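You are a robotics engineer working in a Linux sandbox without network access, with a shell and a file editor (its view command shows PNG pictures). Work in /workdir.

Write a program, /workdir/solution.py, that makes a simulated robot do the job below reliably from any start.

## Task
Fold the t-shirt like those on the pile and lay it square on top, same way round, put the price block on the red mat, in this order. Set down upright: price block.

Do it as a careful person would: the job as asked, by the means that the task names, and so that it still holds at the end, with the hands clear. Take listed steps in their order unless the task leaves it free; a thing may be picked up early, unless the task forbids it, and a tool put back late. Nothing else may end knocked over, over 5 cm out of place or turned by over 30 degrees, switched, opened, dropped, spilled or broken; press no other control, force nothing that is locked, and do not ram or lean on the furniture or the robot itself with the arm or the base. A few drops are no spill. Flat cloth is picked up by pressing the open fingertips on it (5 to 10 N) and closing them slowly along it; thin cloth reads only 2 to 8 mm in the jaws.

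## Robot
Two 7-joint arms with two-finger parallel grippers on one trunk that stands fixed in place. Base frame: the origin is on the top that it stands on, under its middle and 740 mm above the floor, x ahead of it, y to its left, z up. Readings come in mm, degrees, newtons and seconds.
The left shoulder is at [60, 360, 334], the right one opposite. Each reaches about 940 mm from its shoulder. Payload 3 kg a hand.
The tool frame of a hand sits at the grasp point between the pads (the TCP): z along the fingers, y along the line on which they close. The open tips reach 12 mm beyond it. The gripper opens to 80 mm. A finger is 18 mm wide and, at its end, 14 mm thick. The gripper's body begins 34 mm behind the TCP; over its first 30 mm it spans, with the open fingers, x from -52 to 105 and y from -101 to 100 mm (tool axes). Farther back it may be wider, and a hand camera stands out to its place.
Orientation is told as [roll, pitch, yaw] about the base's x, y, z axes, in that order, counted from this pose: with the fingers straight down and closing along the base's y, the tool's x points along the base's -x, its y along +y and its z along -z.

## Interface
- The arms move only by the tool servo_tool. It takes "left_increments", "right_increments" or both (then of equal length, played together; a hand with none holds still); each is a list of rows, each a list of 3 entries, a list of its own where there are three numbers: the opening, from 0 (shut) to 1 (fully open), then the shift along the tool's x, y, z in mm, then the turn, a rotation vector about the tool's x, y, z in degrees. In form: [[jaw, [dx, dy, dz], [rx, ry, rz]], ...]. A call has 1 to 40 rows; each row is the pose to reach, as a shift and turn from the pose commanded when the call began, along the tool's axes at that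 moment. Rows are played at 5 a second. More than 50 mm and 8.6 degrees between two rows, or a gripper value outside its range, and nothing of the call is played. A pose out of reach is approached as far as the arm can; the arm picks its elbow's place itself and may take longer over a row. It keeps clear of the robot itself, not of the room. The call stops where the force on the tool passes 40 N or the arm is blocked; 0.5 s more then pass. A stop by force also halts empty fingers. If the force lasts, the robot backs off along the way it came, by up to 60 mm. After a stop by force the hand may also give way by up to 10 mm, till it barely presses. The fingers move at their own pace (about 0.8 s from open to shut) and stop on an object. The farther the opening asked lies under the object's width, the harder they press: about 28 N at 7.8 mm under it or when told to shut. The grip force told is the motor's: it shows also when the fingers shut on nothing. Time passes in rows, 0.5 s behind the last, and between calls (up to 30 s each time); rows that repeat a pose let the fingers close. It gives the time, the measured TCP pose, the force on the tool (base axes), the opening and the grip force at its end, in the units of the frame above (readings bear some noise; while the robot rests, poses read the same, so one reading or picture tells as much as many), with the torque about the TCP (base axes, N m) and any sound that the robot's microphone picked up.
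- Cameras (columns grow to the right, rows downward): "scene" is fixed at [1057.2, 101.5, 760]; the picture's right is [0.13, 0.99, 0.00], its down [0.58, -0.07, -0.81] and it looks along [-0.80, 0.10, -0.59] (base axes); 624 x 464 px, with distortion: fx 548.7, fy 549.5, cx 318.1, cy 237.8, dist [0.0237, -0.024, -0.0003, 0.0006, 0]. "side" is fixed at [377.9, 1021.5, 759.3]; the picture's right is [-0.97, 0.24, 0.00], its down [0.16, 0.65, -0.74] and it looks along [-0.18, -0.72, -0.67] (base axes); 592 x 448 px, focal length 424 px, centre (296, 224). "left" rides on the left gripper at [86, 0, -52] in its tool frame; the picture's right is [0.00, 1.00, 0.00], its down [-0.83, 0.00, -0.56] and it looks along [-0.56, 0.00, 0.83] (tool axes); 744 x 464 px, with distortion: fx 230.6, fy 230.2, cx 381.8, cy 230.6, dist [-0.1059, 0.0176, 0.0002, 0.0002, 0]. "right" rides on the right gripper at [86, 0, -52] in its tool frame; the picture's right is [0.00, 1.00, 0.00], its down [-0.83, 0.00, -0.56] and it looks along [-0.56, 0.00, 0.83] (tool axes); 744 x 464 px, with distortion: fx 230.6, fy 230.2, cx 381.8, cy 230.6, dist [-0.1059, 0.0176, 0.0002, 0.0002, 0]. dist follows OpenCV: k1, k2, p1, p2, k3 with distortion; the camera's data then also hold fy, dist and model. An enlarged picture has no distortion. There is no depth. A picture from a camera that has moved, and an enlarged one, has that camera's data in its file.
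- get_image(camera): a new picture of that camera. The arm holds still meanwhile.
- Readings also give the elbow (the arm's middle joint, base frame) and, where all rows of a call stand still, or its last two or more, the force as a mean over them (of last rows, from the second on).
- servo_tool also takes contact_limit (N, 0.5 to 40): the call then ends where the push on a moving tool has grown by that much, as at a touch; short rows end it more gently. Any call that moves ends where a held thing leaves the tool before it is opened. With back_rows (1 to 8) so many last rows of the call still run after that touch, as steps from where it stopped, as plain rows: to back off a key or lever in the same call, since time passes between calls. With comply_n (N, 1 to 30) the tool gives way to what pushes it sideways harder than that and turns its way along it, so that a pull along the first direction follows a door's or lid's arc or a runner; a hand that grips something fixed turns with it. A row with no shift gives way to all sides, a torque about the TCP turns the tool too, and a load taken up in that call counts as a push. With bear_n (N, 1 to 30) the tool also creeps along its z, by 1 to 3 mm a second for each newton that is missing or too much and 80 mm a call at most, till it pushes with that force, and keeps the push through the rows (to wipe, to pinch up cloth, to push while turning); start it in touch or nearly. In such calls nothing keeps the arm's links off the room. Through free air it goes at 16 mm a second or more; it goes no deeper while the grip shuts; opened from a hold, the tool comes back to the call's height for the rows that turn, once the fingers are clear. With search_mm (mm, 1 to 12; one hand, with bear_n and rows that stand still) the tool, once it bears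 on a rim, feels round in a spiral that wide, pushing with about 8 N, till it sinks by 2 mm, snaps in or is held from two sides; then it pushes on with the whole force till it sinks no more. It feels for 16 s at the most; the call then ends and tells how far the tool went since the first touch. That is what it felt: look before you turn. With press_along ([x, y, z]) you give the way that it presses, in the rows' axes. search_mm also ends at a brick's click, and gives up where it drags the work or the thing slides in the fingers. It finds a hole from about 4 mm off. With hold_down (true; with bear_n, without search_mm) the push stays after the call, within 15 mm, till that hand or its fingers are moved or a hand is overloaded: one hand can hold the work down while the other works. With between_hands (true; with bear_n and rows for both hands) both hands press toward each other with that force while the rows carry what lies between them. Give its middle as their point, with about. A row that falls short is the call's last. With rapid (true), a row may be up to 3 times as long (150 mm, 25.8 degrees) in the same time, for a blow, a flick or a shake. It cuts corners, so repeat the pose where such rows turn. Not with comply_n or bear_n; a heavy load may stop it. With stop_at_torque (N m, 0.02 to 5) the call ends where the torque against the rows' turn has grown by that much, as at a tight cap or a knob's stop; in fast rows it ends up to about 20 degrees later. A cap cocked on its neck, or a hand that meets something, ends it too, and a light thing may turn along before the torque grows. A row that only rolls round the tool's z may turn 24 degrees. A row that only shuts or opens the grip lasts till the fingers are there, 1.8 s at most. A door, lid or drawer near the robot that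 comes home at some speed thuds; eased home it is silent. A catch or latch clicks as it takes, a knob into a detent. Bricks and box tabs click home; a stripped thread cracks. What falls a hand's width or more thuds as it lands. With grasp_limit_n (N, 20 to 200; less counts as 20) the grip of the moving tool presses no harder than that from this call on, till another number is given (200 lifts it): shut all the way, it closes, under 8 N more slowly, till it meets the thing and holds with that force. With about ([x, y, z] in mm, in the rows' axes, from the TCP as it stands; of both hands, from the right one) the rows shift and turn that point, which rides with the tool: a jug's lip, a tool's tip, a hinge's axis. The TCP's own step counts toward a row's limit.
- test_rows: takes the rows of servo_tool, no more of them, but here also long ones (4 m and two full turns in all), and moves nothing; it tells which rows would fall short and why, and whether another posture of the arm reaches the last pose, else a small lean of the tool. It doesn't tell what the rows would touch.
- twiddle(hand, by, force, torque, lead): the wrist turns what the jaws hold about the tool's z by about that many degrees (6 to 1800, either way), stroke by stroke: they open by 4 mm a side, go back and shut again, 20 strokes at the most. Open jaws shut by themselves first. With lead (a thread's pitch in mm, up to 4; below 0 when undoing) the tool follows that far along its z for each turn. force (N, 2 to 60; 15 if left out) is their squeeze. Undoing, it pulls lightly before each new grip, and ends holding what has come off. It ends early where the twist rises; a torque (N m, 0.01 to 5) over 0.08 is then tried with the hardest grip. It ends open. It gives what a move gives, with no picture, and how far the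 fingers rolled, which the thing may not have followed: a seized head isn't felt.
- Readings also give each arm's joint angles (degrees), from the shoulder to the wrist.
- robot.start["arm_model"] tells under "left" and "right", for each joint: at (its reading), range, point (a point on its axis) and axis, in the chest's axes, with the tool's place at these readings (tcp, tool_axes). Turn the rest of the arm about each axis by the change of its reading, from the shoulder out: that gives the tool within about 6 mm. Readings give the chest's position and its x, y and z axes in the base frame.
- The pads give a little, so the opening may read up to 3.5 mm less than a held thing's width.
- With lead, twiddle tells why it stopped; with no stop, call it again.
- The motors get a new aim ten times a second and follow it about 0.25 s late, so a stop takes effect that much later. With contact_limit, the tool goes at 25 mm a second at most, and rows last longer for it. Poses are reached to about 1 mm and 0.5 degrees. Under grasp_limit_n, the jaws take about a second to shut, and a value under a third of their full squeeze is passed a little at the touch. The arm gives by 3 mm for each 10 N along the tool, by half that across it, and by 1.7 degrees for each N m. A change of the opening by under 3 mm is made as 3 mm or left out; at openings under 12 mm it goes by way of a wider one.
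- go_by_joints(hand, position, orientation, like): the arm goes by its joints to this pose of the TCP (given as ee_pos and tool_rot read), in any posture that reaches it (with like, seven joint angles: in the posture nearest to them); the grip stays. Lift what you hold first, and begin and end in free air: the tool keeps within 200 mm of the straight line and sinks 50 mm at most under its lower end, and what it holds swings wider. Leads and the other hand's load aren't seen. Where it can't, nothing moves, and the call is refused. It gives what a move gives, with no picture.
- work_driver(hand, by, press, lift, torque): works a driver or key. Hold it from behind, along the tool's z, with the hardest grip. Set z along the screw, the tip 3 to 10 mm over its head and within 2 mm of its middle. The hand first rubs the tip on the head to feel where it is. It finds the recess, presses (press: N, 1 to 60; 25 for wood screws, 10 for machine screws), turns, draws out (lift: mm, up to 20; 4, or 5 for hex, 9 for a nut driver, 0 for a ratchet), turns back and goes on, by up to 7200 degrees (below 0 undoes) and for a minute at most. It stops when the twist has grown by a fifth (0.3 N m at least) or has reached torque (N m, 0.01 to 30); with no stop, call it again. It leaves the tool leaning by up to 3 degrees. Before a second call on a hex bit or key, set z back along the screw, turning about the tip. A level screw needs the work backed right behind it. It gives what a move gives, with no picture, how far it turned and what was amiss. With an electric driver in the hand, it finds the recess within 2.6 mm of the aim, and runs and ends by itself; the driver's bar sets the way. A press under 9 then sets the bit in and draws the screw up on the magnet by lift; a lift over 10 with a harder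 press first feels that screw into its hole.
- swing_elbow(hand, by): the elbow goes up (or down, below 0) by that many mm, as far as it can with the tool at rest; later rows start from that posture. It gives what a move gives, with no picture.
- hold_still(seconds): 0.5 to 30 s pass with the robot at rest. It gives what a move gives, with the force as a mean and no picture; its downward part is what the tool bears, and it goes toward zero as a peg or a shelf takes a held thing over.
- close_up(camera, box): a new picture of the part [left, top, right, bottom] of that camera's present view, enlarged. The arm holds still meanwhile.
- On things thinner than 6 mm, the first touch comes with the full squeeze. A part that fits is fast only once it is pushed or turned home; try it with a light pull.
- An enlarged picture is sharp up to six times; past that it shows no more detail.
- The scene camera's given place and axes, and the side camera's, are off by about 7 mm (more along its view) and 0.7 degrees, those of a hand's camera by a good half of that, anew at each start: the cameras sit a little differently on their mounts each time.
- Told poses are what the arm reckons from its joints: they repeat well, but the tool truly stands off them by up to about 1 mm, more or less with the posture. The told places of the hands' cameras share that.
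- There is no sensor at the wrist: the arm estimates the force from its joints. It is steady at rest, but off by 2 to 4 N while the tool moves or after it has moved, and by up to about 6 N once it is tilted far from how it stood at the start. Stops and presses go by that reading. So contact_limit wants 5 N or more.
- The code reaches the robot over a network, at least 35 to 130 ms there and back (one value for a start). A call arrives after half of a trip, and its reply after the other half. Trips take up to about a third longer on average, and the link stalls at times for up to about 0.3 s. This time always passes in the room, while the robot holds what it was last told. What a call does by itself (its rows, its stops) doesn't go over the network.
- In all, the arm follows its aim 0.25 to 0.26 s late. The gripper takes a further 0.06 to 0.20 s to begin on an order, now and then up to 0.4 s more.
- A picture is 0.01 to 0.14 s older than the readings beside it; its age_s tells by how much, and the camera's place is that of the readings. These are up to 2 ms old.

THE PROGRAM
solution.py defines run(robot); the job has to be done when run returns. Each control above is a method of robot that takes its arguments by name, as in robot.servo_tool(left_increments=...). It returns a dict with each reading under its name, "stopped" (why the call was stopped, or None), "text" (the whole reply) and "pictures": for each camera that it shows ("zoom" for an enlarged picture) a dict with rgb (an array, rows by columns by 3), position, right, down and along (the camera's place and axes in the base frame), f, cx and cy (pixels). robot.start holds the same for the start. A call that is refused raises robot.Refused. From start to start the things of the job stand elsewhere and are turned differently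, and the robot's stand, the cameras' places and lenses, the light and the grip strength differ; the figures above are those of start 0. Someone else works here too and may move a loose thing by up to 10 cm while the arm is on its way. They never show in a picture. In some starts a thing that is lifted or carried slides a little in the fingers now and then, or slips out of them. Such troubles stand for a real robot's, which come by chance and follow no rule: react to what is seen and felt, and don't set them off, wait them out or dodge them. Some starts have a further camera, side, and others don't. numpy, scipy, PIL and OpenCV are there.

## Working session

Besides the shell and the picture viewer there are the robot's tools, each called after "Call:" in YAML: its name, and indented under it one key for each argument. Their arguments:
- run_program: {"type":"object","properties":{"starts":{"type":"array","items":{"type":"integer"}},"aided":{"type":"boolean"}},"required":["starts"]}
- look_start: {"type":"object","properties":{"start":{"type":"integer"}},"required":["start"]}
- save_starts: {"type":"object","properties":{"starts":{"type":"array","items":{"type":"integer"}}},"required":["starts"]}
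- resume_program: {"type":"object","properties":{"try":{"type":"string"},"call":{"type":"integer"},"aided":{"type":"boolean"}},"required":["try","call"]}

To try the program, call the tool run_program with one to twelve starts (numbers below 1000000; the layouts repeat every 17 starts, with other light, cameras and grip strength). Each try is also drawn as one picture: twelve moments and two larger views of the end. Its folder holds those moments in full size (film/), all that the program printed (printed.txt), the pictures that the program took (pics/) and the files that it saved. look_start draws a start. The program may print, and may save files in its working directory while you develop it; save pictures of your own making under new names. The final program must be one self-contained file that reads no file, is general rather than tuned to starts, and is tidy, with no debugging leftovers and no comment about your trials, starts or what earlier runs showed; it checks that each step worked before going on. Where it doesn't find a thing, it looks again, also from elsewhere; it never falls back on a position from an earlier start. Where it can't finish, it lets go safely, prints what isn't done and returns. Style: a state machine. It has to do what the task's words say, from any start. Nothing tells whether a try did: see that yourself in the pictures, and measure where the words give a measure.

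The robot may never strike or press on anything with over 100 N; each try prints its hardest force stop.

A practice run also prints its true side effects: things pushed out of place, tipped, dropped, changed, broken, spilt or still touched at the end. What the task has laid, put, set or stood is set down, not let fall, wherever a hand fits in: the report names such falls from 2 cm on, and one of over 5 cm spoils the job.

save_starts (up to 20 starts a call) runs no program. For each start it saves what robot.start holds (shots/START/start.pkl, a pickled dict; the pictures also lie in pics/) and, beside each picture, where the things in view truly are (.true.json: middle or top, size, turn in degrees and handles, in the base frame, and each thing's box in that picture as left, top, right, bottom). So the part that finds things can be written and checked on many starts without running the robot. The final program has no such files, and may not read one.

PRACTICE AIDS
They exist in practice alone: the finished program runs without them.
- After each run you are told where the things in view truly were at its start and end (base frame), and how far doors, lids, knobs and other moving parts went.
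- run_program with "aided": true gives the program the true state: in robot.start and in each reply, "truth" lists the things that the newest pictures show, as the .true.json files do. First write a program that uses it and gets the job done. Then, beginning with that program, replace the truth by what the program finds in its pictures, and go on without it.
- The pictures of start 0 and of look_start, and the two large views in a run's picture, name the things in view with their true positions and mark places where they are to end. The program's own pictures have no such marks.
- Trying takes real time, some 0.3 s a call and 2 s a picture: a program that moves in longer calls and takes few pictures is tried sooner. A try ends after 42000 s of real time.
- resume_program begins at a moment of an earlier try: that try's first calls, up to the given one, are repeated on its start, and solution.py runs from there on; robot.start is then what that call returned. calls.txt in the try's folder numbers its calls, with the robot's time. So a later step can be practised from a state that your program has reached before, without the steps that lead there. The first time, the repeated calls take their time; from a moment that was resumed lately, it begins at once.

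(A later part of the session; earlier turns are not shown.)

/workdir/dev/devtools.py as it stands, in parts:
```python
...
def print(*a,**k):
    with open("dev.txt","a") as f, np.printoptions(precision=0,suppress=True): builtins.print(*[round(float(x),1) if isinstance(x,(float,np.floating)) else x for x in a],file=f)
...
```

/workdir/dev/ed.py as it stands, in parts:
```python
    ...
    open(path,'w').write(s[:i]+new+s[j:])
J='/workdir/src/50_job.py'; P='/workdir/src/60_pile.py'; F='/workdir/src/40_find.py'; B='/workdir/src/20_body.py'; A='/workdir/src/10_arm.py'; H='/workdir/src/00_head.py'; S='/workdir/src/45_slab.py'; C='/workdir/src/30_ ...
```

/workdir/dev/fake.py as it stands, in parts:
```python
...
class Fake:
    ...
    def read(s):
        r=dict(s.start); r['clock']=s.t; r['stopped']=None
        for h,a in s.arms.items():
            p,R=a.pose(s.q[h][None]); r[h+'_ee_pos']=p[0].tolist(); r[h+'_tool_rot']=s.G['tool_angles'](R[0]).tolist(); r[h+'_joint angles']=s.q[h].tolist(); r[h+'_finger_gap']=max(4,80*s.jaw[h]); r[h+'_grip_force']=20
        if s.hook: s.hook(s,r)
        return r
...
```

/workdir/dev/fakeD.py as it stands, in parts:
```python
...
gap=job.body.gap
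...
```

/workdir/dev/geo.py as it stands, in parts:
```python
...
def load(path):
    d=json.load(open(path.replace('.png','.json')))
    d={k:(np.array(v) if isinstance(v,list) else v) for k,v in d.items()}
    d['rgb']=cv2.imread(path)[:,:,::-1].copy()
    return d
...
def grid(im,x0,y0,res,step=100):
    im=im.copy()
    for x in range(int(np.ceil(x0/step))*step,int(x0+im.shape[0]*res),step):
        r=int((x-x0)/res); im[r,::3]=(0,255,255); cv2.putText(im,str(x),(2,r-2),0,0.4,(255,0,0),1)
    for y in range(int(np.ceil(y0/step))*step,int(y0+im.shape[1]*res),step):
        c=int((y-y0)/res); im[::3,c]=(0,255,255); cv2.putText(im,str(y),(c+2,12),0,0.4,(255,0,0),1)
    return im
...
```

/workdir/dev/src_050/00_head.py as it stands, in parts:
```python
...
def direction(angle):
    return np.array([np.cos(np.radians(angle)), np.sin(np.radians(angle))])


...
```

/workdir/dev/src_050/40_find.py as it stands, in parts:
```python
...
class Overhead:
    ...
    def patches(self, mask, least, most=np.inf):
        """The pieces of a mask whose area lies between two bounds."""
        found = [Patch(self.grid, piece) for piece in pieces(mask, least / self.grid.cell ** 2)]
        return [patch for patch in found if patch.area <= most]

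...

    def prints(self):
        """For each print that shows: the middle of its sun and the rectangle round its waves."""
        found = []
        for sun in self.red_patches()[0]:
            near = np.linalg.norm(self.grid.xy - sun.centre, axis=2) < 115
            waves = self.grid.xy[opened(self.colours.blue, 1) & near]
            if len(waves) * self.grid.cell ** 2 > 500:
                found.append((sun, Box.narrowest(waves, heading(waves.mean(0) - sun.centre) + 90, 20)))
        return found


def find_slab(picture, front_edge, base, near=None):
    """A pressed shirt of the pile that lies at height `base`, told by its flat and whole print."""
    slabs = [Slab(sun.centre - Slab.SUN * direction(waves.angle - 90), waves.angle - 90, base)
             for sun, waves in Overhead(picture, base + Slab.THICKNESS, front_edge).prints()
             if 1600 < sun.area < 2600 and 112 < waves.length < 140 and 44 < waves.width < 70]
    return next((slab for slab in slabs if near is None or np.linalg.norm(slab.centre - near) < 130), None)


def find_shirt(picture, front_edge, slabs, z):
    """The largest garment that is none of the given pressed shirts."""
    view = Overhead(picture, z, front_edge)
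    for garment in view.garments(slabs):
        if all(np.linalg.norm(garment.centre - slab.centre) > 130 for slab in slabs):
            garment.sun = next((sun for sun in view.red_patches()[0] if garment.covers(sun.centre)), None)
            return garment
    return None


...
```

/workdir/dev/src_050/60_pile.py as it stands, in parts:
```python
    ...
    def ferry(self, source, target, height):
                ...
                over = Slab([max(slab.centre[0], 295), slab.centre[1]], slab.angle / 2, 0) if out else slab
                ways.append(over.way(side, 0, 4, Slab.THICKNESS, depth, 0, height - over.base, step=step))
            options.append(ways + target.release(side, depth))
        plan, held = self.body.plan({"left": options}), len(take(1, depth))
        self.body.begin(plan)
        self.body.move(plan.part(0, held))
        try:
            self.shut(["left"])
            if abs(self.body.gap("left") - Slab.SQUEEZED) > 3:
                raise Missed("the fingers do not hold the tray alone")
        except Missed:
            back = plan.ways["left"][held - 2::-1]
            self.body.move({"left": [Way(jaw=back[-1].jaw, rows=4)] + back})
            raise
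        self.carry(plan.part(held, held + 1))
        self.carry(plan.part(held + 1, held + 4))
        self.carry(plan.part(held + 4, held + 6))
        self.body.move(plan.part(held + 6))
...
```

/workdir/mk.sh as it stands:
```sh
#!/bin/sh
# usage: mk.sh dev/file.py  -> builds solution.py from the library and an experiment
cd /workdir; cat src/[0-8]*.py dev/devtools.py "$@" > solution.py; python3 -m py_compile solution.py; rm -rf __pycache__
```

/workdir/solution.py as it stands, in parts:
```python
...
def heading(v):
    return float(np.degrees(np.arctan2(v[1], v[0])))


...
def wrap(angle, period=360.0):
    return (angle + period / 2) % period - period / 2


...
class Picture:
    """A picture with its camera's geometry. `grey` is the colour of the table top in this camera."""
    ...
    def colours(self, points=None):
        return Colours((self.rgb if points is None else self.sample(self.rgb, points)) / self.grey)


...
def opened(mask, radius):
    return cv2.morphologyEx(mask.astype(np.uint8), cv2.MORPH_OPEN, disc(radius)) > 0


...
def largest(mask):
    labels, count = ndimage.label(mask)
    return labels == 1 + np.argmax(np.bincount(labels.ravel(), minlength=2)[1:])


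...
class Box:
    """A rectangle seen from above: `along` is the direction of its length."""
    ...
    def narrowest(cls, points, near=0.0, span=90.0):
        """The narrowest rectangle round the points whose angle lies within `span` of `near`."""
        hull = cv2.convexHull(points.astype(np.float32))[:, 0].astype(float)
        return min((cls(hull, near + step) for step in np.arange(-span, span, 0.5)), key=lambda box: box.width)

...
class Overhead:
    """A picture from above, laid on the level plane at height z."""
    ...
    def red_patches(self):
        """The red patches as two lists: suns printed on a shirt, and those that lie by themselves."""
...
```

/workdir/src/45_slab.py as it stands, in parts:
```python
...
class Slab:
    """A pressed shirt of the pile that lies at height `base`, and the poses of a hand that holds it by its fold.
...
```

```bash
cd /workdir/dev; cat > slabtest2.py <<'EOF'
import glob,pickle,sys
from geo import *
G={}; exec(open('/workdir/solution.py').read(),G); g=type('g',(),G)
ims=[]; E=[]
for d in sorted(glob.glob('/workdir/runs/059_*')):
    for pic,grey,mis,edge,tr in pickle.load(open(d+'/data.pkl','rb')):
        p=g.Picture(pic,grey); p.position-=mis@p.frame[:2]; t=max(tr,key=lambda t:t['centre'][2])
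        v=g.Overhead(p,63,edge)
        for sun in v.red_patches()[0]:
            near=np.linalg.norm(v.grid.xy-sun.centre,axis=2)<115
            m=g.opened(v.colours.blue,1)&near
            if not m.any(): continue
            L=g.largest(m); pts=v.grid.xy[L]
            h=g.heading(pts.mean(0)-sun.centre)
            b=g.Box.narrowest(pts,h+90,20)
            c=np.cov(pts.T); w,vv=np.linalg.eigh(c); pa=g.heading(vv[:,1])
            own=np.linalg.norm(sun.centre-t['centre'][:2])<60
            yaw=t['yaw']-90
            r=[sun.area,len(pts)*4,b.length,b.width,g.wrap(b.angle-90-yaw),g.wrap(pa-90-yaw,180),g.wrap(h-yaw),np.linalg.norm(pts.mean(0)-sun.centre),*np.sqrt(w),(m.sum()-L.sum())*4]
            print(d[-3:],own,' '.join('%7.1f'%x for x in r))
            if own: E.append(r)
E=np.array(E); np.set_printoptions(suppress=True,linewidth=200); print(E.mean(0).round(1));print(E.std(0).round(2));print(E.min(0).round(1));print(E.max(0).round(1))
EOF
python3 slabtest2.py | tail -90
```

```text
141 True  2164.0  2592.0   131.4    30.6    -0.2    -0.1     1.3    35.3     6.7    36.0   764.0
141 True  2172.0  2632.0   130.9    30.9     0.1    -0.1     1.6    35.7     6.9    36.0   440.0
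141 True  2188.0  2644.0   131.4    31.2    -0.1    -0.1     2.4    35.8     6.8    36.3   404.0
141 True  2188.0  2652.0   131.4    31.2    -0.1    -0.1     2.4    35.8     6.8    36.4   400.0
141 True  2184.0  2616.0   131.4    30.7     0.3     0.1     1.3    35.8     6.8    36.1   572.0
141 True  2188.0  2664.0   131.4    31.3     0.2     0.2     1.2    36.3     6.9    36.3   296.0
147 True  2032.0  2380.0   126.4    28.6     1.7     1.4     3.2    34.6     6.4    35.0   380.0
147 True  2024.0  2384.0   126.4    28.7     1.8     1.3     3.3    34.7     6.4    35.0   356.0
147 True  2032.0  2400.0   126.4    27.6     2.1     1.3     2.1    34.5     6.4    35.2   412.0
147 True  2036.0  2424.0   126.4    28.7     1.7     1.4     2.7    34.8     6.5    35.2   296.0
147 True  2016.0  2392.0   125.2    28.2     1.5     1.3     3.0    35.2     6.5    34.8     0.0
147 True  2008.0  2400.0   125.1    28.4     1.2     1.2     3.2    35.2     6.5    34.8     0.0
147 True  2036.0  2420.0   127.1    28.9     1.2     1.3     2.2    34.8     6.5    35.1   136.0
147 True  2016.0  2440.0   127.0    29.7     1.6     1.3     2.6    35.1     6.6    35.0    20.0
149 True  2048.0  2344.0   127.0    28.4     0.8     0.3     0.8    34.6     6.3    34.9   356.0
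149 True  2044.0  2312.0   127.0    27.8     0.6     0.3     0.6    34.7     6.3    34.8   352.0
149 True  2048.0  2324.0   127.0    28.4     0.9     0.2     0.4    34.5     6.3    34.9   376.0
149 True  2028.0  2316.0   127.0    28.5     1.1     0.2     1.6    34.4     6.2    34.9   340.0
149 True  2044.0  2332.0   127.0    29.1     1.3     0.7     1.3    34.9     6.5    34.7   120.0
149 True  2040.0  2324.0   127.0    29.1     1.3     0.7     1.3    34.8     6.4    34.7   120.0
149 True  2064.0  2312.0   126.9    28.7     0.7     0.6     0.7    34.8     6.3    34.8   144.0
149 True  2036.0  2332.0   127.1    28.7     0.8     0.5     1.8    34.8     6.3    34.9   120.0
151 True  2152.0  2724.0   130.6    31.4     0.8     0.2     0.8    35.4     7.0    36.1   668.0
151 True  2152.0  2704.0   130.6    31.0     1.3     0.2     0.8    35.6     6.9    36.1   676.0
151 True  2152.0  2672.0   130.5    30.9     1.1     0.4     0.1    35.5     6.9    35.9   712.0
151 True  2152.0  2712.0   130.4    30.9     0.7     0.3     0.7    35.7     7.0    36.1   656.0
151 True  2144.0  2664.0   130.6    31.6     0.4     0.3     1.4    35.9     7.0    35.7   448.0
151 True  2136.0  2668.0   130.6    31.6     0.4     0.2     1.4    35.9     7.0    35.7   472.0
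151 True  2132.0  2668.0   130.6    31.6     0.4     0.2     0.4    36.0     6.9    35.8   488.0
151 True  2116.0  2676.0   130.6    30.8     0.4     0.5     0.9    35.9     6.9    36.0   448.0
155 True  2100.0  2452.0   128.3    29.5     0.7    -0.1     0.7    34.6     6.5    35.4   620.0
155 True  2108.0  2456.0   128.3    29.4     0.9    -0.0     0.9    34.6     6.5    35.5   588.0
155 True  2108.0  2440.0   128.3    28.6     0.6     0.1     0.6    34.7     6.4    35.5   636.0
155 True  2092.0  2432.0   128.2    28.7     0.4    -0.1     1.4    34.7     6.5    35.4   616.0
155 True  2100.0  2444.0   126.3    28.7     0.6     0.5     1.6    34.9     6.5    35.1   528.0
155 True  2100.0  2432.0   126.5    28.1     1.6     0.6     1.6    34.8     6.5    35.1   544.0
155 True  2084.0  2428.0   126.4    28.7     0.6     0.5     1.1    34.9     6.5    34.9   528.0
155 True  2084.0  2460.0   126.3    28.7     0.5     0.5     2.0    34.8     6.6    35.2   536.0
163 True  2064.0  2448.0   128.0    29.2     0.4    -0.1     1.4    34.8     6.5    35.3   556.0
163 True  2052.0  2440.0   128.0    29.3     0.2    -0.0     1.2    34.7     6.5    35.2   548.0
163 True  2068.0  2448.0   128.0    28.9     0.0    -0.1     1.0    34.5     6.5    35.3   672.0
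163 True  2048.0  2456.0   128.0    29.0    -0.3    -0.1     1.7    34.7     6.5    35.3   516.0
163 True  2072.0  2460.0   128.1    29.6     0.2    -0.2     0.7    35.1     6.6    35.3   376.0
163 True  2068.0  2448.0   128.1    29.6     0.2    -0.2     0.7    35.0     6.5    35.3   380.0
163 True  2084.0  2464.0   128.2    30.0     0.7    -0.1     0.2    34.7     6.6    35.1   416.0
163 True  2052.0  2468.0   128.6    30.1     0.1    -0.2     0.6    35.1     6.6    35.5   348.0
164 True  2100.0  2452.0   128.0    28.1     0.1     0.4     1.1    35.0     6.5    35.3   548.0
164 True  2092.0  2464.0   128.0    28.1     0.2     0.3     0.7    34.8     6.6    35.0   540.0
164 True  2108.0  2452.0   126.0    28.0     0.0     0.1     1.0    34.7     6.6    35.2   600.0
164 True  2080.0  2452.0   126.4    29.5     2.1     0.4     2.1    35.1     6.6    34.9   448.0
164 True  2108.0  2456.0   126.8    29.3     0.3    -0.3     0.3    35.1     6.6    35.3   160.0
164 True  2096.0  2460.0   126.7    29.3    -0.1    -0.4     0.4    35.1     6.6    35.2   112.0
164 True  2092.0  2472.0   128.6    29.2     0.0    -0.5    -0.5    35.1     6.6    35.5   248.0
164 True  2072.0  2472.0   126.7    30.0    -0.5    -0.4     1.0    35.4     6.7    35.3   124.0
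169 True  2052.0  2432.0   127.2    29.3     1.9     1.1     2.4    34.5     6.5    34.8   620.0
169 True  2052.0  2432.0   127.2    29.4     1.5     1.2     1.5    34.6     6.6    34.9   632.0
169 True  2068.0  2428.0   127.5    28.7     1.5     1.0     2.0    34.7     6.5    35.0   692.0
169 True  2056.0  2444.0   127.2    28.8     1.3     1.2     2.8    34.8     6.5    35.2   576.0
169 True  2052.0  2460.0   126.9    29.3     1.8     1.0     1.3    34.9     6.6    35.0   460.0
169 True  2048.0  2460.0   126.9    29.3     1.5     1.0     1.5    35.0     6.6    35.0   448.0
169 True  2060.0  2440.0   127.6    29.6     1.6     1.0     0.6    34.7     6.6    34.9   552.0
169 True  2040.0  2444.0   126.8    29.4     0.5     1.0     1.0    34.8     6.5    34.9   408.0
170 True  2196.0  2588.0   131.0    30.4     1.5     0.5     3.0    35.6     6.7    36.2   736.0
170 True  2204.0  2592.0   131.5    30.1     1.0     0.3     2.5    35.7     6.7    36.2   776.0
170 True  2212.0  2624.0   131.9    30.4     1.5     0.7     1.5    35.4     6.8    36.2   780.0
170 True  2196.0  2588.0   131.3    30.6     0.6     0.8     2.6    35.6     6.7    35.9   724.0
170 True  2212.0  2632.0   131.1    30.3     0.7     0.6     0.7    35.6     6.8    36.3   584.0
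170 True  2212.0  2632.0   131.2    30.5     1.1     0.6     0.6    35.6     6.8    36.3   576.0
170 True  2208.0  2628.0   131.5    30.4     1.0     0.5     1.0    35.8     6.8    36.2   608.0
170 True  2216.0  2624.0   131.5    30.3     0.8     0.6     1.8    35.7     6.8    36.2   536.0
171 True  2084.0  2360.0   127.6    28.6     0.2    -0.4     2.7    34.9     6.4    35.1   304.0
171 True  2092.0  2352.0   127.4    28.4     0.1    -0.3     2.1    35.0     6.4    35.0   300.0
171 True  2072.0  2384.0   127.6    28.4     0.1    -0.3     1.1    34.7     6.4    35.1   512.0
171 True  2060.0  2372.0   125.9    28.6     0.1    -0.2     2.6    35.1     6.5    34.8   212.0
171 True  2072.0  2380.0   127.6    29.4     0.0    -0.5     1.0    35.0     6.4    35.1    32.0
171 True  2072.0  2392.0   127.9    29.4    -0.2    -0.5     0.8    35.0     6.4    35.3    44.0
171 True  2068.0  2372.0   126.8    28.6    -0.3    -0.4    -0.3    35.0     6.5    34.9   188.0
171 True  2060.0  2388.0   128.2    29.4     0.0    -0.3     1.5    35.3     6.5    35.0    32.0
172 True  2088.0  2444.0   126.3    28.6     0.5     0.4     1.5    34.6     6.5    35.1   752.0
172 True  2080.0  2464.0   128.3    29.4     0.9     0.3     0.9    34.7     6.5    35.4   676.0
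172 True  2080.0  2456.0   128.3    29.5     0.9     0.3     0.4    34.4     6.5    35.3   672.0
172 True  2072.0  2428.0   126.5    28.1     1.4     0.5     1.9    34.5     6.5    34.9   708.0
172 True  2100.0  2460.0   126.7    29.9     1.9     1.0     2.4    34.7     6.6    35.3   528.0
172 True  2100.0  2452.0   126.6    29.9     1.6     1.0     2.6    34.7     6.6    35.2   528.0
172 True  2104.0  2464.0   128.6    29.3     1.8     1.2     2.3    34.8     6.6    35.4   516.0
172 True  2080.0  2456.0   126.5    29.5     0.9     1.0     3.4    34.7     6.6    35.0   544.0
[2094.1 2477.4  128.2   29.5    0.7    0.4    1.5   35.     6.6   35.3  450.7]
[ 54.27 104.78   1.83   0.96   0.63   0.51   0.85   0.44   0.18   0.48 199.74]
[2008.  2312.   125.1   27.6   -0.5   -0.5   -0.5   34.4    6.2   34.7    0. ]
[2216.  2724.   131.9   31.6    2.1    1.4    3.4   36.3    7.    36.4  780. ]
```

```bash
cd /workdir; python3 - <<'EOF'
p='src/40_find.py'; s=open(p).read()
old=s[s.index('    def prints(self):'):s.index('def find_shirt(')]
new='''    def prints(self):
        """For each print that shows: its sun, and the rectangle round the light wave below it."""
        found = []
        for sun in self.red_patches()[0]:
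            near = np.linalg.norm(self.grid.xy - sun.centre, axis=2) < 115
            for wave in self.patches(opened(self.colours.blue, 1) & near, 1500):
                if np.linalg.norm(wave.centre - sun.centre) < 48:
                    roughly = heading(wave.centre - sun.centre) + 90
                    axis = np.linalg.eigh(np.cov(self.grid.xy[wave.mask].T))[1][:, 1]
                    found.append((sun, Box(wave.outline, roughly + wrap(heading(axis) - roughly, 180))))
        return found


def find_slab(picture, front_edge, base, near=None):
    """A pressed shirt of the pile that lies at height `base`, told by its flat and whole print."""
    slabs = [Slab(sun.centre - Slab.SUN * direction(wave.angle - 90), wave.angle - 90, base)
             for sun, wave in Overhead(picture, base + Slab.THICKNESS, front_edge).prints()
             if 1600 < sun.area < 2600 and 114 < wave.length < 142 and 22 < wave.width < 38]
    return next((slab for slab in slabs if near is None or np.linalg.norm(slab.centre - near) < 130), None)


'''
s=s.replace(old,new); open(p,'w').write(s)
EOF
./final.sh; cd dev; python3 slabtest.py; ls ../runs | tail -30; ls ../runs/*/pics 2>/dev/null | wc -l
```

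```text
139   1  -3   0.4|  1  -3   0.5|  2  -2   0.1|  0  -3   0.4| -1  -2   0.5| -1  -2   0.5|  0  -1   0.4| -2  -3   0.3
141  -0  -2   0.0|  0  -2  -0.1|  1  -3  -0.1|  0  -3  -0.1|  1  -2  -0.1|  1  -2  -0.1|  0  -2   0.1|  0  -3   0.2
147   1  -3   1.4|  1  -2   1.3|  3  -2   1.3|  1  -3   1.4|  1  -2   1.3|  1  -2   1.2|  2  -2   1.3|  0  -3   1.3
149   1  -1   0.3|  3  -1   0.3|  0  -0   0.2|  1  -2   0.2| -1  -1   0.7| -1  -1   0.7| -0   1   0.6| -0  -1   0.5
151   2  -1   0.2|  2  -1   0.2|  2  -1   0.4|  2  -1   0.3|  2  -2   0.3|  2  -2   0.2|  2  -1   0.2|  2  -2   0.5
155   1  -2  -0.1|  1  -2  -0.0|  1  -1   0.1|  1  -3  -0.1| -0  -2   0.5| -0  -2   0.6| -0  -2   0.5| -0  -2   0.5
163   2  -1  -0.1|  2  -1  -0.0|  3  -0  -0.1|  2  -1  -0.1|  1  -0  -0.2|  2  -0  -0.2|  2   0  -0.1|  1  -1  -0.2
164   1  -0   0.4|  2  -0   0.3|  2   0   0.1|  1  -1   0.4|  1   0  -0.3|  1   0  -0.4|  1   1  -0.5| -0  -1  -0.4
169   3  -2   1.1|  3  -2   1.2|  4  -1   1.0|  2  -3   1.2|  2  -1   1.0|  2  -1   1.0|  3  -1   1.0|  1  -2   1.0
170  -0  -2   0.5|  0  -2   0.3|  0  -2   0.7| -0  -2   0.8|  1  -1   0.6|  1  -1   0.6|  1  -1   0.5|  1  -2   0.6
171   2  -2  -0.4|  2  -2  -0.3|  2  -1  -0.3|  1  -3  -0.2|  0  -1  -0.5|  0  -1  -0.5|  1  -1  -0.4| -0  -2  -0.3
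172   3  -2   0.4|  3  -2   0.3|  3  -1   0.3|  3  -2   0.5|  3  -2   1.0|  3  -2   1.0|  3  -1   1.2|  2  -3   1.0
[ 1.23 -1.57  0.38] [1.18 0.91 0.51] [3.9 3.2 1.4]
050_start165
050_start166
050_start167
050_start168
050_start169
050_start170
050_start171
050_start172
050_start173
050_start174
051_start168
052_start170
053_start173
054_start168
055_start168
056_start168
057_start170
058_start173
059_start139
059_start141
059_start147
059_start149
059_start151
059_start155
059_start163
059_start164
059_start169
059_start170
059_start171
059_start172
536
```

```bash
cd /workdir; python3 - <<'EOF'
p='src/60_pile.py'; s=open(p).read()
s=s.replace("""            if abs(self.body.gap("left") - Slab.SQUEEZED) > 3:
""","""            if not -3 < self.body.gap("left") - Slab.SQUEEZED < (3 if self.repeats < 3 else 9):
""")
open(p,'w').write(s)
EOF
./mk.sh dev/e30.py; cd dev; (timeout 500 python3 fakeD.py 1 3 2>&1 | tail -15); cd ..; ./final.sh; awk 'length>120' solution.py; python3 -m pyflakes solution.py 2>&1 | head
```

```text
shove_pile_home 0.1s
    PLAN ferry 25 {'l': 1}
return_tray 0.1s
    PLAN push_tray_home 35 {'l': 0}
push_tray_home 0.1s
    PLAN square_shirt 35 {'l': 0}
square_shirt 0.1s
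    PLAN square_shirt 35 {'l': 0}
square_shirt 0.1s
square_shirt 0.0s
    block -> [397. 115.]
    PLAN move_block 23 {'l': 220}
put_block 1.9s
put_block 0.1s
['fold the t-shirt']
python3.13: No module named pyflakes
```

Call:
run_program:
  starts: [175,176,177,178,179,180,181,182,183,184,185,186]

```text
start 175: the program ran to its end; ended at 672 s after 312 calls; force stops 0; side effects: none; picture: runs/060_start175/film.png
truly, at the start (base frame, mm): yellow t-shirt middle [248.0, -52.0, 26.0], its own corners (two of the hem, then the upper outer ends) [[229.0, -50.0, 1.0], [277.0, -96.0, 1.0], [308.0, -125.0, 5.0], [164.0, 1.0, 1.0]], the middle of its top edge [280.0, -162.0, 1.0], 24% lying open; price block middle [399.0, 756.0, 18.0], turned -127.0 degrees; red mat top [397.0, 565.0, 3.0], turned 90.0 degrees; folded yellow t-shirt middle [177.0, 574.0, 52.0], turned 108.0 degrees; folded yellow t-shirt middle [171.0, 579.0, 31.0], turned 109.0 degrees; folded yellow t-shirt middle [167.0, 570.0, 10.0], turned 106.0 degrees
truly, at the end (base frame, mm): yellow t-shirt middle [187.0, 576.0, 77.0], its own corners (two of the hem, then the upper outer ends) [[125.0, 538.0, 77.0], [88.0, 598.0, 66.0], [122.0, 561.0, 68.0], [172.0, 500.0, 77.0]], the middle of its top edge [85.0, 529.0, 65.0], 26% lying open; price block middle [398.0, 565.0, 21.0], turned -156.0 degrees; red mat top [397.0, 565.0, 3.0], turned 90.0 degrees; folded yellow t-shirt middle [175.0, 575.0, 52.0], turned 109.0 degrees; folded yellow t-shirt middle [155.0, 574.0, 31.0], turned 109.0 degrees; folded yellow t-shirt middle [151.0, 565.0, 10.0], turned 106.0 degrees
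Setback in measure_shirt: a sleeve is turned in
The job is done.

start 176: the program ran to its end; ended at 418 s after 186 calls; force stops 0; side effects: none; picture: runs/060_start176/film.png
truly, at the start (base frame, mm): yellow t-shirt middle [213.0, 25.0, 26.0], its own corners (two of the hem, then the upper outer ends) [[198.0, 37.0, 1.0], [214.0, -28.0, 1.0], [225.0, -69.0, 5.0], [170.0, 115.0, 1.0]], the middle of its top edge [180.0, -85.0, 1.0], 24% lying open; price block middle [398.0, 606.0, 18.0], turned 98.0 degrees; red mat top [347.0, 565.0, 3.0], turned 90.0 degrees; folded yellow t-shirt middle [130.0, 586.0, 52.0], turned 83.0 degrees; folded yellow t-shirt middle [128.0, 598.0, 31.0], turned 84.0 degrees
truly, at the end (base frame, mm): yellow t-shirt middle [136.0, 586.0, 76.0], its own corners (two of the hem, then the upper outer ends) [[59.0, 580.0, 70.0], [64.0, 632.0, 78.0], [84.0, 620.0, 71.0], [98.0, 554.0, 79.0]], the middle of its top edge [29.0, 588.0, 65.0], 25% lying open; price block middle [345.0, 565.0, 21.0], turned 4.0 degrees; red mat top [347.0, 565.0, 3.0], turned 90.0 degrees; folded yellow t-shirt middle [128.0, 588.0, 52.0], turned 83.0 degrees; folded yellow t-shirt middle [126.0, 598.0, 31.0], turned 84.0 degrees; folded yellow t-shirt middle [121.0, 595.0, 10.0], turned 82.0 degrees
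The job is done.

start 177: the program ran to its end; ended at 413 s after 167 calls; force stops 0; side effects: none; picture: runs/060_start177/film.png
truly, at the start (base frame, mm): yellow t-shirt middle [258.0, -45.0, 26.0], its own corners (two of the hem, then the upper outer ends) [[239.0, -45.0, 1.0], [290.0, -88.0, 1.0], [322.0, -115.0, 5.0], [171.0, 3.0, 1.0]], the middle of its top edge [296.0, -154.0, 1.0], 24% lying open; price block middle [326.0, 578.0, 18.0], turned 95.0 degrees; red mat top [397.0, 515.0, 3.0], turned 90.0 degrees; folded yellow t-shirt middle [136.0, 565.0, 52.0], turned 68.0 degrees; folded yellow t-shirt middle [137.0, 572.0, 31.0], turned 69.0 degrees
truly, at the end (base frame, mm): yellow t-shirt middle [155.0, 561.0, 78.0], its own corners (two of the hem, then the upper outer ends) [[70.0, 564.0, 70.0], [91.0, 619.0, 77.0], [112.0, 609.0, 71.0], [106.0, 550.0, 83.0]], the middle of its top edge [52.0, 596.0, 73.0], 26% lying open; price block middle [395.0, 515.0, 21.0], turned 95.0 degrees; red mat top [397.0, 515.0, 3.0], turned 90.0 degrees; folded yellow t-shirt middle [137.0, 566.0, 52.0], turned 68.0 degrees; folded yellow t-shirt middle [131.0, 574.0, 31.0], turned 69.0 degrees; folded yellow t-shirt middle [124.0, 569.0, 10.0], turned 66.0 degrees
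The job is done.

start 178: the program ran to its end; ended at 415 s after 186 calls; force stops 0; side effects: none; picture: runs/060_start178/film.png
truly, at the start (base frame, mm): yellow t-shirt middle [254.0, -52.0, 26.0], its own corners (two of the hem, then the upper outer ends) [[236.0, -47.0, 1.0], [276.0, -101.0, 1.0], [302.0, -134.0, 5.0], [180.0, 14.0, 1.0]], the middle of its top edge [268.0, -166.0, 1.0], 24% lying open; price block middle [396.0, 600.0, 18.0], turned 73.0 degrees; red mat top [397.0, 465.0, 3.0], turned 90.0 degrees; folded yellow t-shirt middle [211.0, 546.0, 52.0], turned 87.0 degrees; folded yellow t-shirt middle [208.0, 555.0, 31.0], turned 88.0 degrees; folded yellow t-shirt middle [203.0, 551.0, 10.0], turned 85.0 degrees
truly, at the end (base frame, mm): yellow t-shirt middle [225.0, 543.0, 78.0], its own corners (two of the hem, then the upper outer ends) [[181.0, 515.0, 74.0], [162.0, 606.0, 81.0], [183.0, 577.0, 68.0], [180.0, 526.0, 85.0]], the middle of its top edge [123.0, 553.0, 64.0], 26% lying open; price block middle [397.0, 465.0, 21.0], turned -15.0 degrees; red mat top [397.0, 465.0, 3.0], turned 90.0 degrees; folded yellow t-shirt middle [212.0, 546.0, 52.0], turned 88.0 degrees; folded yellow t-shirt middle [207.0, 555.0, 31.0], turned 88.0 degrees; folded yellow t-shirt middle [202.0, 551.0, 10.0], turned 86.0 degrees
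The job is done.

start 179: the program ran to its end; ended at 542 s after 225 calls; force stops 0; side effects: none; picture: runs/060_start179/film.png
truly, at the start (base frame, mm): yellow t-shirt middle [315.0, -424.0, 26.0], its own corners (two of the hem, then the upper outer ends) [[299.0, -415.0, 1.0], [324.0, -477.0, 1.0], [340.0, -516.0, 5.0], [261.0, -342.0, 1.0]], the middle of its top edge [298.0, -538.0, 1.0], 24% lying open; price block middle [372.0, 234.0, 18.0], turned -26.0 degrees; red mat top [397.0, 115.0, 3.0], turned 90.0 degrees; folded yellow t-shirt middle [219.0, 36.0, 52.0], turned 71.0 degrees; folded yellow t-shirt middle [219.0, 45.0, 31.0], turned 72.0 degrees
truly, at the end (base frame, mm): yellow t-shirt middle [228.0, 37.0, 79.0], its own corners (two of the hem, then the upper outer ends) [[155.0, 20.0, 75.0], [163.0, 91.0, 78.0], [182.0, 80.0, 73.0], [169.0, 17.0, 80.0]], the middle of its top edge [148.0, 54.0, 64.0], 24% lying open; price block middle [399.0, 116.0, 21.0], turned 60.0 degrees; red mat top [397.0, 115.0, 3.0], turned 90.0 degrees; folded yellow t-shirt middle [211.0, 38.0, 52.0], turned 83.0 degrees; folded yellow t-shirt middle [207.0, 43.0, 31.0], turned 83.0 degrees; folded yellow t-shirt middle [208.0, 38.0, 10.0], turned 85.0 degrees
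The job is done.

start 180: the program ran to its end; ended at 451 s after 200 calls; force stops 0; side effects: none; picture: runs/060_start180/film.png
truly, at the start (base frame, mm): yellow t-shirt middle [217.0, -90.0, 26.0], its own corners (two of the hem, then the upper outer ends) [[200.0, -82.0, 1.0], [228.0, -143.0, 1.0], [246.0, -181.0, 5.0], [159.0, -10.0, 1.0]], the middle of its top edge [206.0, -205.0, 1.0], 24% lying open; price block middle [381.0, 722.0, 18.0], turned 26.0 degrees; red mat top [397.0, 565.0, 3.0], turned 90.0 degrees
truly, at the end (base frame, mm): yellow t-shirt middle [110.0, 613.0, 78.0], its own corners (two of the hem, then the upper outer ends) [[69.0, 576.0, 68.0], [49.0, 642.0, 74.0], [29.0, 645.0, 63.0], [62.0, 590.0, 77.0]], the middle of its top edge [1.0, 577.0, 71.0], 27% lying open; price block middle [395.0, 568.0, 21.0], turned -2.0 degrees; red mat top [397.0, 565.0, 3.0], turned 90.0 degrees; folded yellow t-shirt middle [102.0, 610.0, 52.0], turned 103.0 degrees; folded yellow t-shirt middle [98.0, 612.0, 31.0], turned 104.0 degrees; folded yellow t-shirt middle [94.0, 603.0, 10.0], turned 102.0 degrees
Setback in put_block: stopped in row 10 (left hand): the force on the tool changed by as much as was asked; the commanded pose now lies on the row's line, as far along as the tool got
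The job is done.

start 181: the program ran to its end; ended at 397 s after 169 calls; force stops 0; side effects: none; picture: runs/060_start181/film.png
truly, at the start (base frame, mm): yellow t-shirt middle [184.0, -61.0, 26.0], its own corners (two of the hem, then the upper outer ends) [[165.0, -59.0, 1.0], [212.0, -107.0, 1.0], [242.0, -136.0, 5.0], [102.0, -6.0, 1.0]], the middle of its top edge [213.0, -173.0, 1.0], 24% lying open; price block middle [329.0, 719.0, 18.0], turned -167.0 degrees; red mat top [347.0, 565.0, 3.0], turned 90.0 degrees; folded yellow t-shirt middle [168.0, 563.0, 52.0], turned 90.0 degrees; folded yellow t-shirt middle [162.0, 569.0, 31.0], turned 92.0 degrees; folded yellow t-shirt middle [159.0, 564.0, 10.0], turned 89.0 degrees
truly, at the end (base frame, mm): yellow t-shirt middle [180.0, 567.0, 81.0], its own corners (two of the hem, then the upper outer ends) [[127.0, 542.0, 79.0], [112.0, 612.0, 73.0], [121.0, 598.0, 68.0], [142.0, 520.0, 72.0]], the middle of its top edge [79.0, 573.0, 64.0], 25% lying open; price block middle [349.0, 564.0, 21.0], turned 103.0 degrees; red mat top [347.0, 565.0, 3.0], turned 90.0 degrees; folded yellow t-shirt middle [168.0, 565.0, 52.0], turned 91.0 degrees; folded yellow t-shirt middle [161.0, 568.0, 31.0], turned 92.0 degrees; folded yellow t-shirt middle [159.0, 564.0, 10.0], turned 89.0 degrees
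The job is done.

start 182: the program ran to its end; ended at 652 s after 296 calls; force stops 0; side effects: none; picture: runs/060_start182/film.png
truly, at the start (base frame, mm): yellow t-shirt middle [241.0, -1.0, 26.0], its own corners (two of the hem, then the upper outer ends) [[222.0, 0.0, 1.0], [272.0, -45.0, 1.0], [303.0, -73.0, 5.0], [157.0, 50.0, 1.0]], the middle of its top edge [276.0, -110.0, 1.0], 24% lying open; price block middle [372.0, 766.0, 18.0], turned -173.0 degrees; red mat top [397.0, 515.0, 3.0], turned 90.0 degrees; folded yellow t-shirt middle [145.0, 580.0, 52.0], turned 69.0 degrees; folded yellow t-shirt middle [145.0, 587.0, 31.0], turned 70.0 degrees
truly, at the end (base frame, mm): yellow t-shirt middle [162.0, 572.0, 79.0], its own corners (two of the hem, then the upper outer ends) [[94.0, 562.0, 83.0], [106.0, 651.0, 70.0], [114.0, 628.0, 78.0], [112.0, 542.0, 78.0]], the middle of its top edge [67.0, 601.0, 64.0], 24% lying open; price block middle [397.0, 517.0, 21.0], turned -178.0 degrees; red mat top [397.0, 515.0, 3.0], turned 90.0 degrees; folded yellow t-shirt middle [146.0, 580.0, 52.0], turned 70.0 degrees; folded yellow t-shirt middle [144.0, 588.0, 31.0], turned 70.0 degrees; folded yellow t-shirt middle [138.0, 582.0, 10.0], turned 67.0 degrees
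Setback in measure_shirt: a sleeve is turned in
Setback in put_block: stopped in row 12 (left hand): the force on the tool changed by as much as was asked; the commanded pose now lies on the row's line, as far along as the tool got
The job is done.

start 183: the program ran to its end; ended at 426 s after 178 calls; force stops 0; side effects: none; picture: runs/060_start183/film.png
truly, at the start (base frame, mm): yellow t-shirt middle [184.0, -95.0, 26.0], its own corners (two of the hem, then the upper outer ends) [[168.0, -86.0, 1.0], [192.0, -148.0, 1.0], [208.0, -187.0, 5.0], [131.0, -12.0, 1.0]], the middle of its top edge [167.0, -209.0, 1.0], 24% lying open; price block middle [425.0, 641.0, 18.0], turned 118.0 degrees; red mat top [397.0, 515.0, 3.0], turned 90.0 degrees; folded yellow t-shirt middle [214.0, 557.0, 52.0], turned 62.0 degrees; folded yellow t-shirt middle [216.0, 560.0, 31.0], turned 63.0 degrees; folded yellow t-shirt middle [208.0, 558.0, 10.0], turned 61.0 degrees
truly, at the end (base frame, mm): yellow t-shirt middle [228.0, 547.0, 79.0], its own corners (two of the hem, then the upper outer ends) [[158.0, 569.0, 73.0], [169.0, 618.0, 79.0], [168.0, 581.0, 71.0], [171.0, 530.0, 80.0]], the middle of its top edge [144.0, 594.0, 65.0], 24% lying open; price block middle [394.0, 515.0, 21.0], turned 87.0 degrees; red mat top [397.0, 515.0, 3.0], turned 90.0 degrees; folded yellow t-shirt middle [213.0, 559.0, 52.0], turned 63.0 degrees; folded yellow t-shirt middle [214.0, 562.0, 31.0], turned 63.0 degrees; folded yellow t-shirt middle [207.0, 559.0, 10.0], turned 61.0 degrees
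Setback in fold_right_side: the fingers shut on nothing
The job is done.

start 184: the program ran to its end; ended at 420 s after 180 calls; force stops 0; side effects: none; picture: runs/060_start184/film.png
truly, at the start (base frame, mm): yellow t-shirt middle [238.0, -13.0, 26.0], its own corners (two of the hem, then the upper outer ends) [[220.0, -6.0, 1.0], [254.0, -64.0, 1.0], [275.0, -100.0, 5.0], [172.0, 61.0, 1.0]], the middle of its top edge [238.0, -128.0, 1.0], 24% lying open; price block middle [355.0, 675.0, 18.0], turned -122.0 degrees; red mat top [347.0, 565.0, 3.0], turned 90.0 degrees; folded yellow t-shirt middle [149.0, 591.0, 52.0], turned 75.0 degrees; folded yellow t-shirt middle [148.0, 603.0, 31.0], turned 76.0 degrees; folded yellow t-shirt middle [142.0, 597.0, 10.0], turned 73.0 degrees
truly, at the end (base frame, mm): yellow t-shirt middle [151.0, 587.0, 78.0], its own corners (two of the hem, then the upper outer ends) [[96.0, 590.0, 76.0], [87.0, 634.0, 77.0], [118.0, 628.0, 72.0], [92.0, 588.0, 77.0]], the middle of its top edge [52.0, 614.0, 64.0], 25% lying open; price block middle [346.0, 565.0, 21.0], turned 177.0 degrees; red mat top [347.0, 565.0, 3.0], turned 90.0 degrees; folded yellow t-shirt middle [148.0, 591.0, 52.0], turned 76.0 degrees; folded yellow t-shirt middle [148.0, 603.0, 31.0], turned 76.0 degrees; folded yellow t-shirt middle [141.0, 597.0, 10.0], turned 74.0 degrees
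Setback in put_block: stopped in row 1 (left hand): the force on the tool changed by as much as was asked; the commanded pose now lies on the row's line, as far along as the tool got
The job is done.

start 185: the program ran to its end; ended at 399 s after 172 calls; force stops 0; side effects: none; picture: runs/060_start185/film.png
truly, at the start (base frame, mm): yellow t-shirt middle [237.0, -55.0, 26.0], its own corners (two of the hem, then the upper outer ends) [[223.0, -42.0, 1.0], [231.0, -109.0, 1.0], [237.0, -150.0, 5.0], [206.0, 38.0, 1.0]], the middle of its top edge [191.0, -161.0, 1.0], 24% lying open; price block middle [384.0, 644.0, 18.0], turned -89.0 degrees; red mat top [347.0, 565.0, 3.0], turned 90.0 degrees; folded yellow t-shirt middle [146.0, 572.0, 52.0], turned 61.0 degrees; folded yellow t-shirt middle [148.0, 576.0, 31.0], turned 62.0 degrees; folded yellow t-shirt middle [140.0, 573.0, 10.0], turned 60.0 degrees
truly, at the end (base frame, mm): yellow t-shirt middle [164.0, 564.0, 80.0], its own corners (two of the hem, then the upper outer ends) [[102.0, 573.0, 73.0], [132.0, 649.0, 74.0], [163.0, 630.0, 74.0], [112.0, 557.0, 74.0]], the middle of its top edge [76.0, 618.0, 64.0], 26% lying open; price block middle [348.0, 567.0, 21.0], turned -149.0 degrees; red mat top [347.0, 565.0, 3.0], turned 90.0 degrees; folded yellow t-shirt middle [146.0, 572.0, 52.0], turned 62.0 degrees; folded yellow t-shirt middle [147.0, 576.0, 31.0], turned 62.0 degrees; folded yellow t-shirt middle [140.0, 574.0, 10.0], turned 60.0 degrees
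The job is done.

start 186: the program ran to its end; ended at 408 s after 171 calls; force stops 0; side effects: none; picture: runs/060_start186/film.png
truly, at the start (base frame, mm): yellow t-shirt middle [290.0, -196.0, 26.0], its own corners (two of the hem, then the upper outer ends) [[274.0, -185.0, 1.0], [293.0, -249.0, 1.0], [306.0, -289.0, 5.0], [244.0, -108.0, 1.0]], the middle of its top edge [262.0, -307.0, 1.0], 24% lying open; price block middle [334.0, 724.0, 18.0], turned 92.0 degrees; red mat top [397.0, 465.0, 3.0], turned 90.0 degrees; folded yellow t-shirt middle [178.0, 540.0, 52.0], turned 78.0 degrees; folded yellow t-shirt middle [177.0, 554.0, 31.0], turned 79.0 degrees; folded yellow t-shirt middle [170.0, 547.0, 10.0], turned 77.0 degrees
truly, at the end (base frame, mm): yellow t-shirt middle [190.0, 540.0, 79.0], its own corners (two of the hem, then the upper outer ends) [[128.0, 530.0, 74.0], [145.0, 591.0, 69.0], [133.0, 600.0, 63.0], [176.0, 543.0, 70.0]], the middle of its top edge [76.0, 560.0, 64.0], 26% lying open; price block middle [397.0, 466.0, 21.0], turned 2.0 degrees; red mat top [397.0, 465.0, 3.0], turned 90.0 degrees; folded yellow t-shirt middle [179.0, 539.0, 52.0], turned 78.0 degrees; folded yellow t-shirt middle [176.0, 554.0, 31.0], turned 79.0 degrees; folded yellow t-shirt middle [170.0, 547.0, 10.0], turned 77.0 degrees
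The job is done.
```

```bash
cd /workdir; cp solution.py dev/final_v4.py; rm -rf dev/src_060; cp -r src dev/src_060; cd dev; cat ends.py; python3 ends.py 060
```

```text
"""ends.py RUN...: the last overhead view of the pile in final (undev) tries, with the pile's outline"""
import sys,glob,os,re
from geo import *
G={}; exec(open('/workdir/dev/final_v1.py').read(),G); g=type('g',(),G)
ims=[]
for run in sys.argv[1:]:
  for d in sorted(glob.glob('/workdir/runs/%s*'%run)):
    fs=sorted(f for f in glob.glob(d+'/pics/*_left.png') if '/000_' not in f)
    first=None
    for f in fs[:9]:
        p=load(f); s=g.find_slab(g.Picture(p),500,42)
        if s is not None and (first is None or np.linalg.norm(p['position'][:2]-s.centre)<best): first=s; best=np.linalg.norm(p['position'][:2]-s.centre)
    cand=[f for f in fs[-16:] if load(f)['position'][2]>400 and np.linalg.norm(load(f)['position'][:2]-[max(first.centre[0],170),first.centre[1]])<32]
    if not cand: print(d,'none'); continue
    p=load(cand[-1]); x0,y0=first.centre-165
    im=ortho(p,x0,x0+330,y0,y0+330,80,1.0)
    q=np.array([first.point(a*108,b*94.5) for a,b in((1,1),(1,-1),(-1,-1),(-1,1))])-[x0,y0]
    cv2.polylines(im,[q[:,::-1].round().astype(np.int32)],True,(0,255,255),1)
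    cv2.putText(im,d.split('/')[-1].replace('_start',' '),(4,16),0,0.6,(255,0,255),2); ims.append(im)
save('/tmp/s.png',tile(ims,4))
```

View /tmp/s.png

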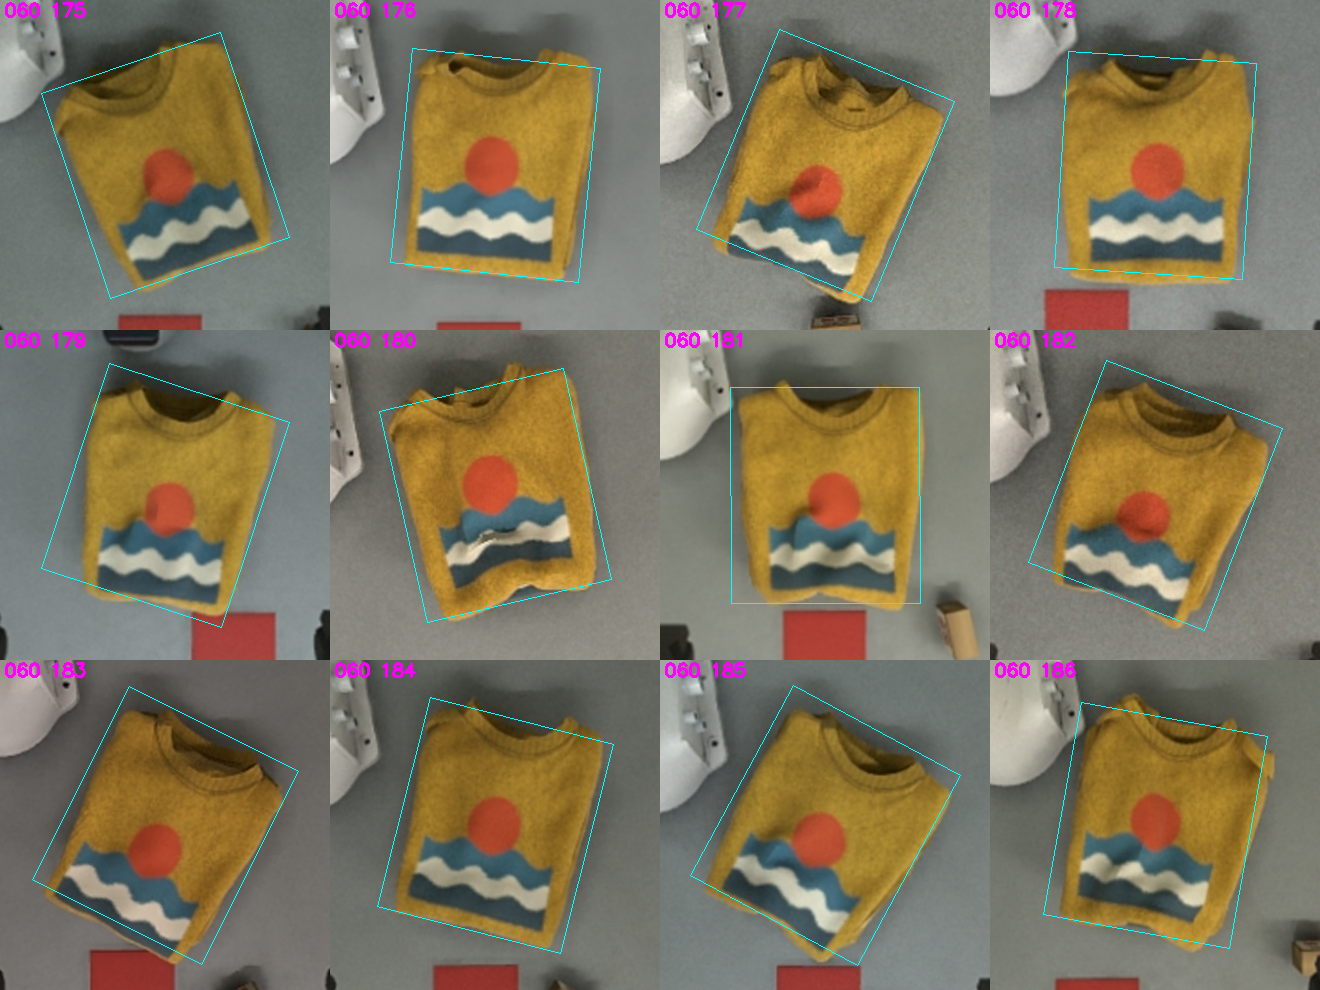

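```bash
cd /workdir; python3 - <<'EOF'
import numpy as np
D={175:((187,576),(85,529),(175,575),109),176:((136,586),(29,588),(128,588),83),177:((155,561),(52,596),(137,566),68),178:((225,543),(123,553),(212,546),88),179:((228,37),(148,54),(211,38),83),180:((110,613),(1,577),(102,610),103),181:((180,567),(79,573),(168,565),91),182:((162,572),(67,601),(146,580),70),183:((228,547),(144,594),(213,559),63),184:((151,587),(52,614),(148,591),76),185:((164,564),(76,618),(146,572),62),186:((190,540),(76,560),(179,539),78)}
for k,(c,t,p,y) in D.items():
    a=np.radians(y-90); R=np.array([[np.cos(a),np.sin(a)],[-np.sin(a),np.cos(a)]])
    print(k,'middle',(R@(np.array(c)-p)).round(),'collar',(R@(np.array(t)-p)).round())
EOF
for s in 180 182 184; do echo == $s; tail -42 runs/060_start$s/calls.txt | cut -c1-210; done; ls runs/060_start180
```

```text
175 middle [12. -3.] collar [-100.  -14.]
176 middle [ 8. -1.] collar [-98. -12.]
177 middle [19.  2.] collar [-90.  -4.]
178 middle [13. -3.] collar [-89.   4.]
179 middle [17.  1.] collar [-64.   8.]
180 middle [8. 1.] collar [-106.   -9.]
181 middle [12.  2.] collar [-89.  10.]
182 middle [18. -2.] collar [-81.  -7.]
183 middle [19. -4.] collar [-77.  -0.]
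184 middle [ 4. -3.] collar [-99.  -1.]
185 middle [20.  1.] collar [-83.   8.]
186 middle [11.  3.] collar [-105.   -1.]
== 180
159 388.1 s go_by_joints
160 392.6 s servo_tool
161 394.3 s go_by_joints
162 394.4 s get_image
163 395.2 s go_by_joints
164 395.2 s get_image
165 396.9 s go_by_joints
166 397.0 s get_image
167 399.0 s go_by_joints
168 399.0 s get_image
169 400.6 s go_by_joints
170 400.6 s get_image
171 404.3 s go_by_joints
172 404.3 s get_image
173 405.5 s servo_tool
174 407.7 s servo_tool
175 409.2 s servo_tool
176 417.7 s servo_tool
177 418.7 s servo_tool
178 420.2 s servo_tool
179 421.8 s servo_tool
180 424.3 s go_by_joints
181 425.7 s servo_tool
182 425.7 s get_image
183 426.9 s go_by_joints
184 426.9 s get_image
185 428.4 s go_by_joints
186 428.5 s get_image
187 432.3 s go_by_joints
188 432.3 s get_image
189 433.5 s servo_tool
190 435.7 s servo_tool
191 437.4 s servo_tool
192 441.2 s servo_tool
193 442.7 s servo_tool
194 445.3 s servo_tool
195 448.3 s go_by_joints
196 449.7 s servo_tool
197 449.7 s get_image
198 449.9 s get_image
199 451.4 s go_by_joints
200 451.4 s get_image
== 182
255 588.2 s servo_tool
256 590.0 s go_by_joints
257 590.1 s get_image
258 590.9 s go_by_joints
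259 591.0 s get_image
260 593.5 s go_by_joints
261 593.6 s get_image
262 595.9 s go_by_joints
263 596.0 s get_image
264 597.5 s go_by_joints
265 597.6 s get_image
266 601.2 s go_by_joints
267 601.3 s get_image
268 602.6 s servo_tool
269 604.9 s servo_tool
270 606.5 s servo_tool
271 616.5 s servo_tool
272 617.5 s servo_tool
273 619.1 s servo_tool
274 620.7 s servo_tool
275 623.5 s go_by_joints
276 624.9 s servo_tool
277 625.0 s get_image
278 625.9 s go_by_joints
279 626.0 s get_image
280 627.7 s go_by_joints
281 627.8 s get_image
282 631.5 s go_by_joints
283 631.6 s get_image
284 632.9 s servo_tool
285 635.1 s servo_tool
286 636.9 s servo_tool
287 641.0 s servo_tool
288 642.5 s servo_tool
289 645.3 s servo_tool
290 648.0 s go_by_joints
291 649.4 s servo_tool
292 649.5 s get_image
293 650.4 s go_by_joints
294 650.5 s get_image
295 652.1 s go_by_joints
296 652.2 s get_image
== 184
139 353.0 s servo_tool
140 355.2 s servo_tool
141 361.4 s servo_tool
142 364.4 s go_by_joints
143 369.0 s servo_tool
144 370.8 s go_by_joints
145 370.9 s get_image
146 371.8 s go_by_joints
147 371.9 s get_image
148 374.2 s go_by_joints
149 374.3 s get_image
150 375.6 s go_by_joints
151 375.7 s get_image
152 378.0 s go_by_joints
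153 378.1 s get_image
154 381.3 s go_by_joints
155 381.4 s get_image
156 382.7 s servo_tool
157 384.9 s servo_tool
158 386.5 s servo_tool
159 388.1 s servo_tool
160 390.2 s go_by_joints
161 390.3 s get_image
162 391.8 s go_by_joints
163 391.9 s get_image
164 393.4 s go_by_joints
165 393.5 s get_image
166 396.7 s go_by_joints
167 396.8 s get_image
168 398.0 s servo_tool
169 400.3 s servo_tool
170 401.9 s servo_tool
171 409.6 s servo_tool
172 411.2 s servo_tool
173 413.8 s servo_tool
174 415.5 s go_by_joints
175 416.9 s servo_tool
176 417.0 s get_image
177 418.0 s go_by_joints
178 418.1 s get_image
179 419.7 s go_by_joints
180 419.8 s get_image
calls.txt
film
film.png
pics
printed.txt
solution.py
```

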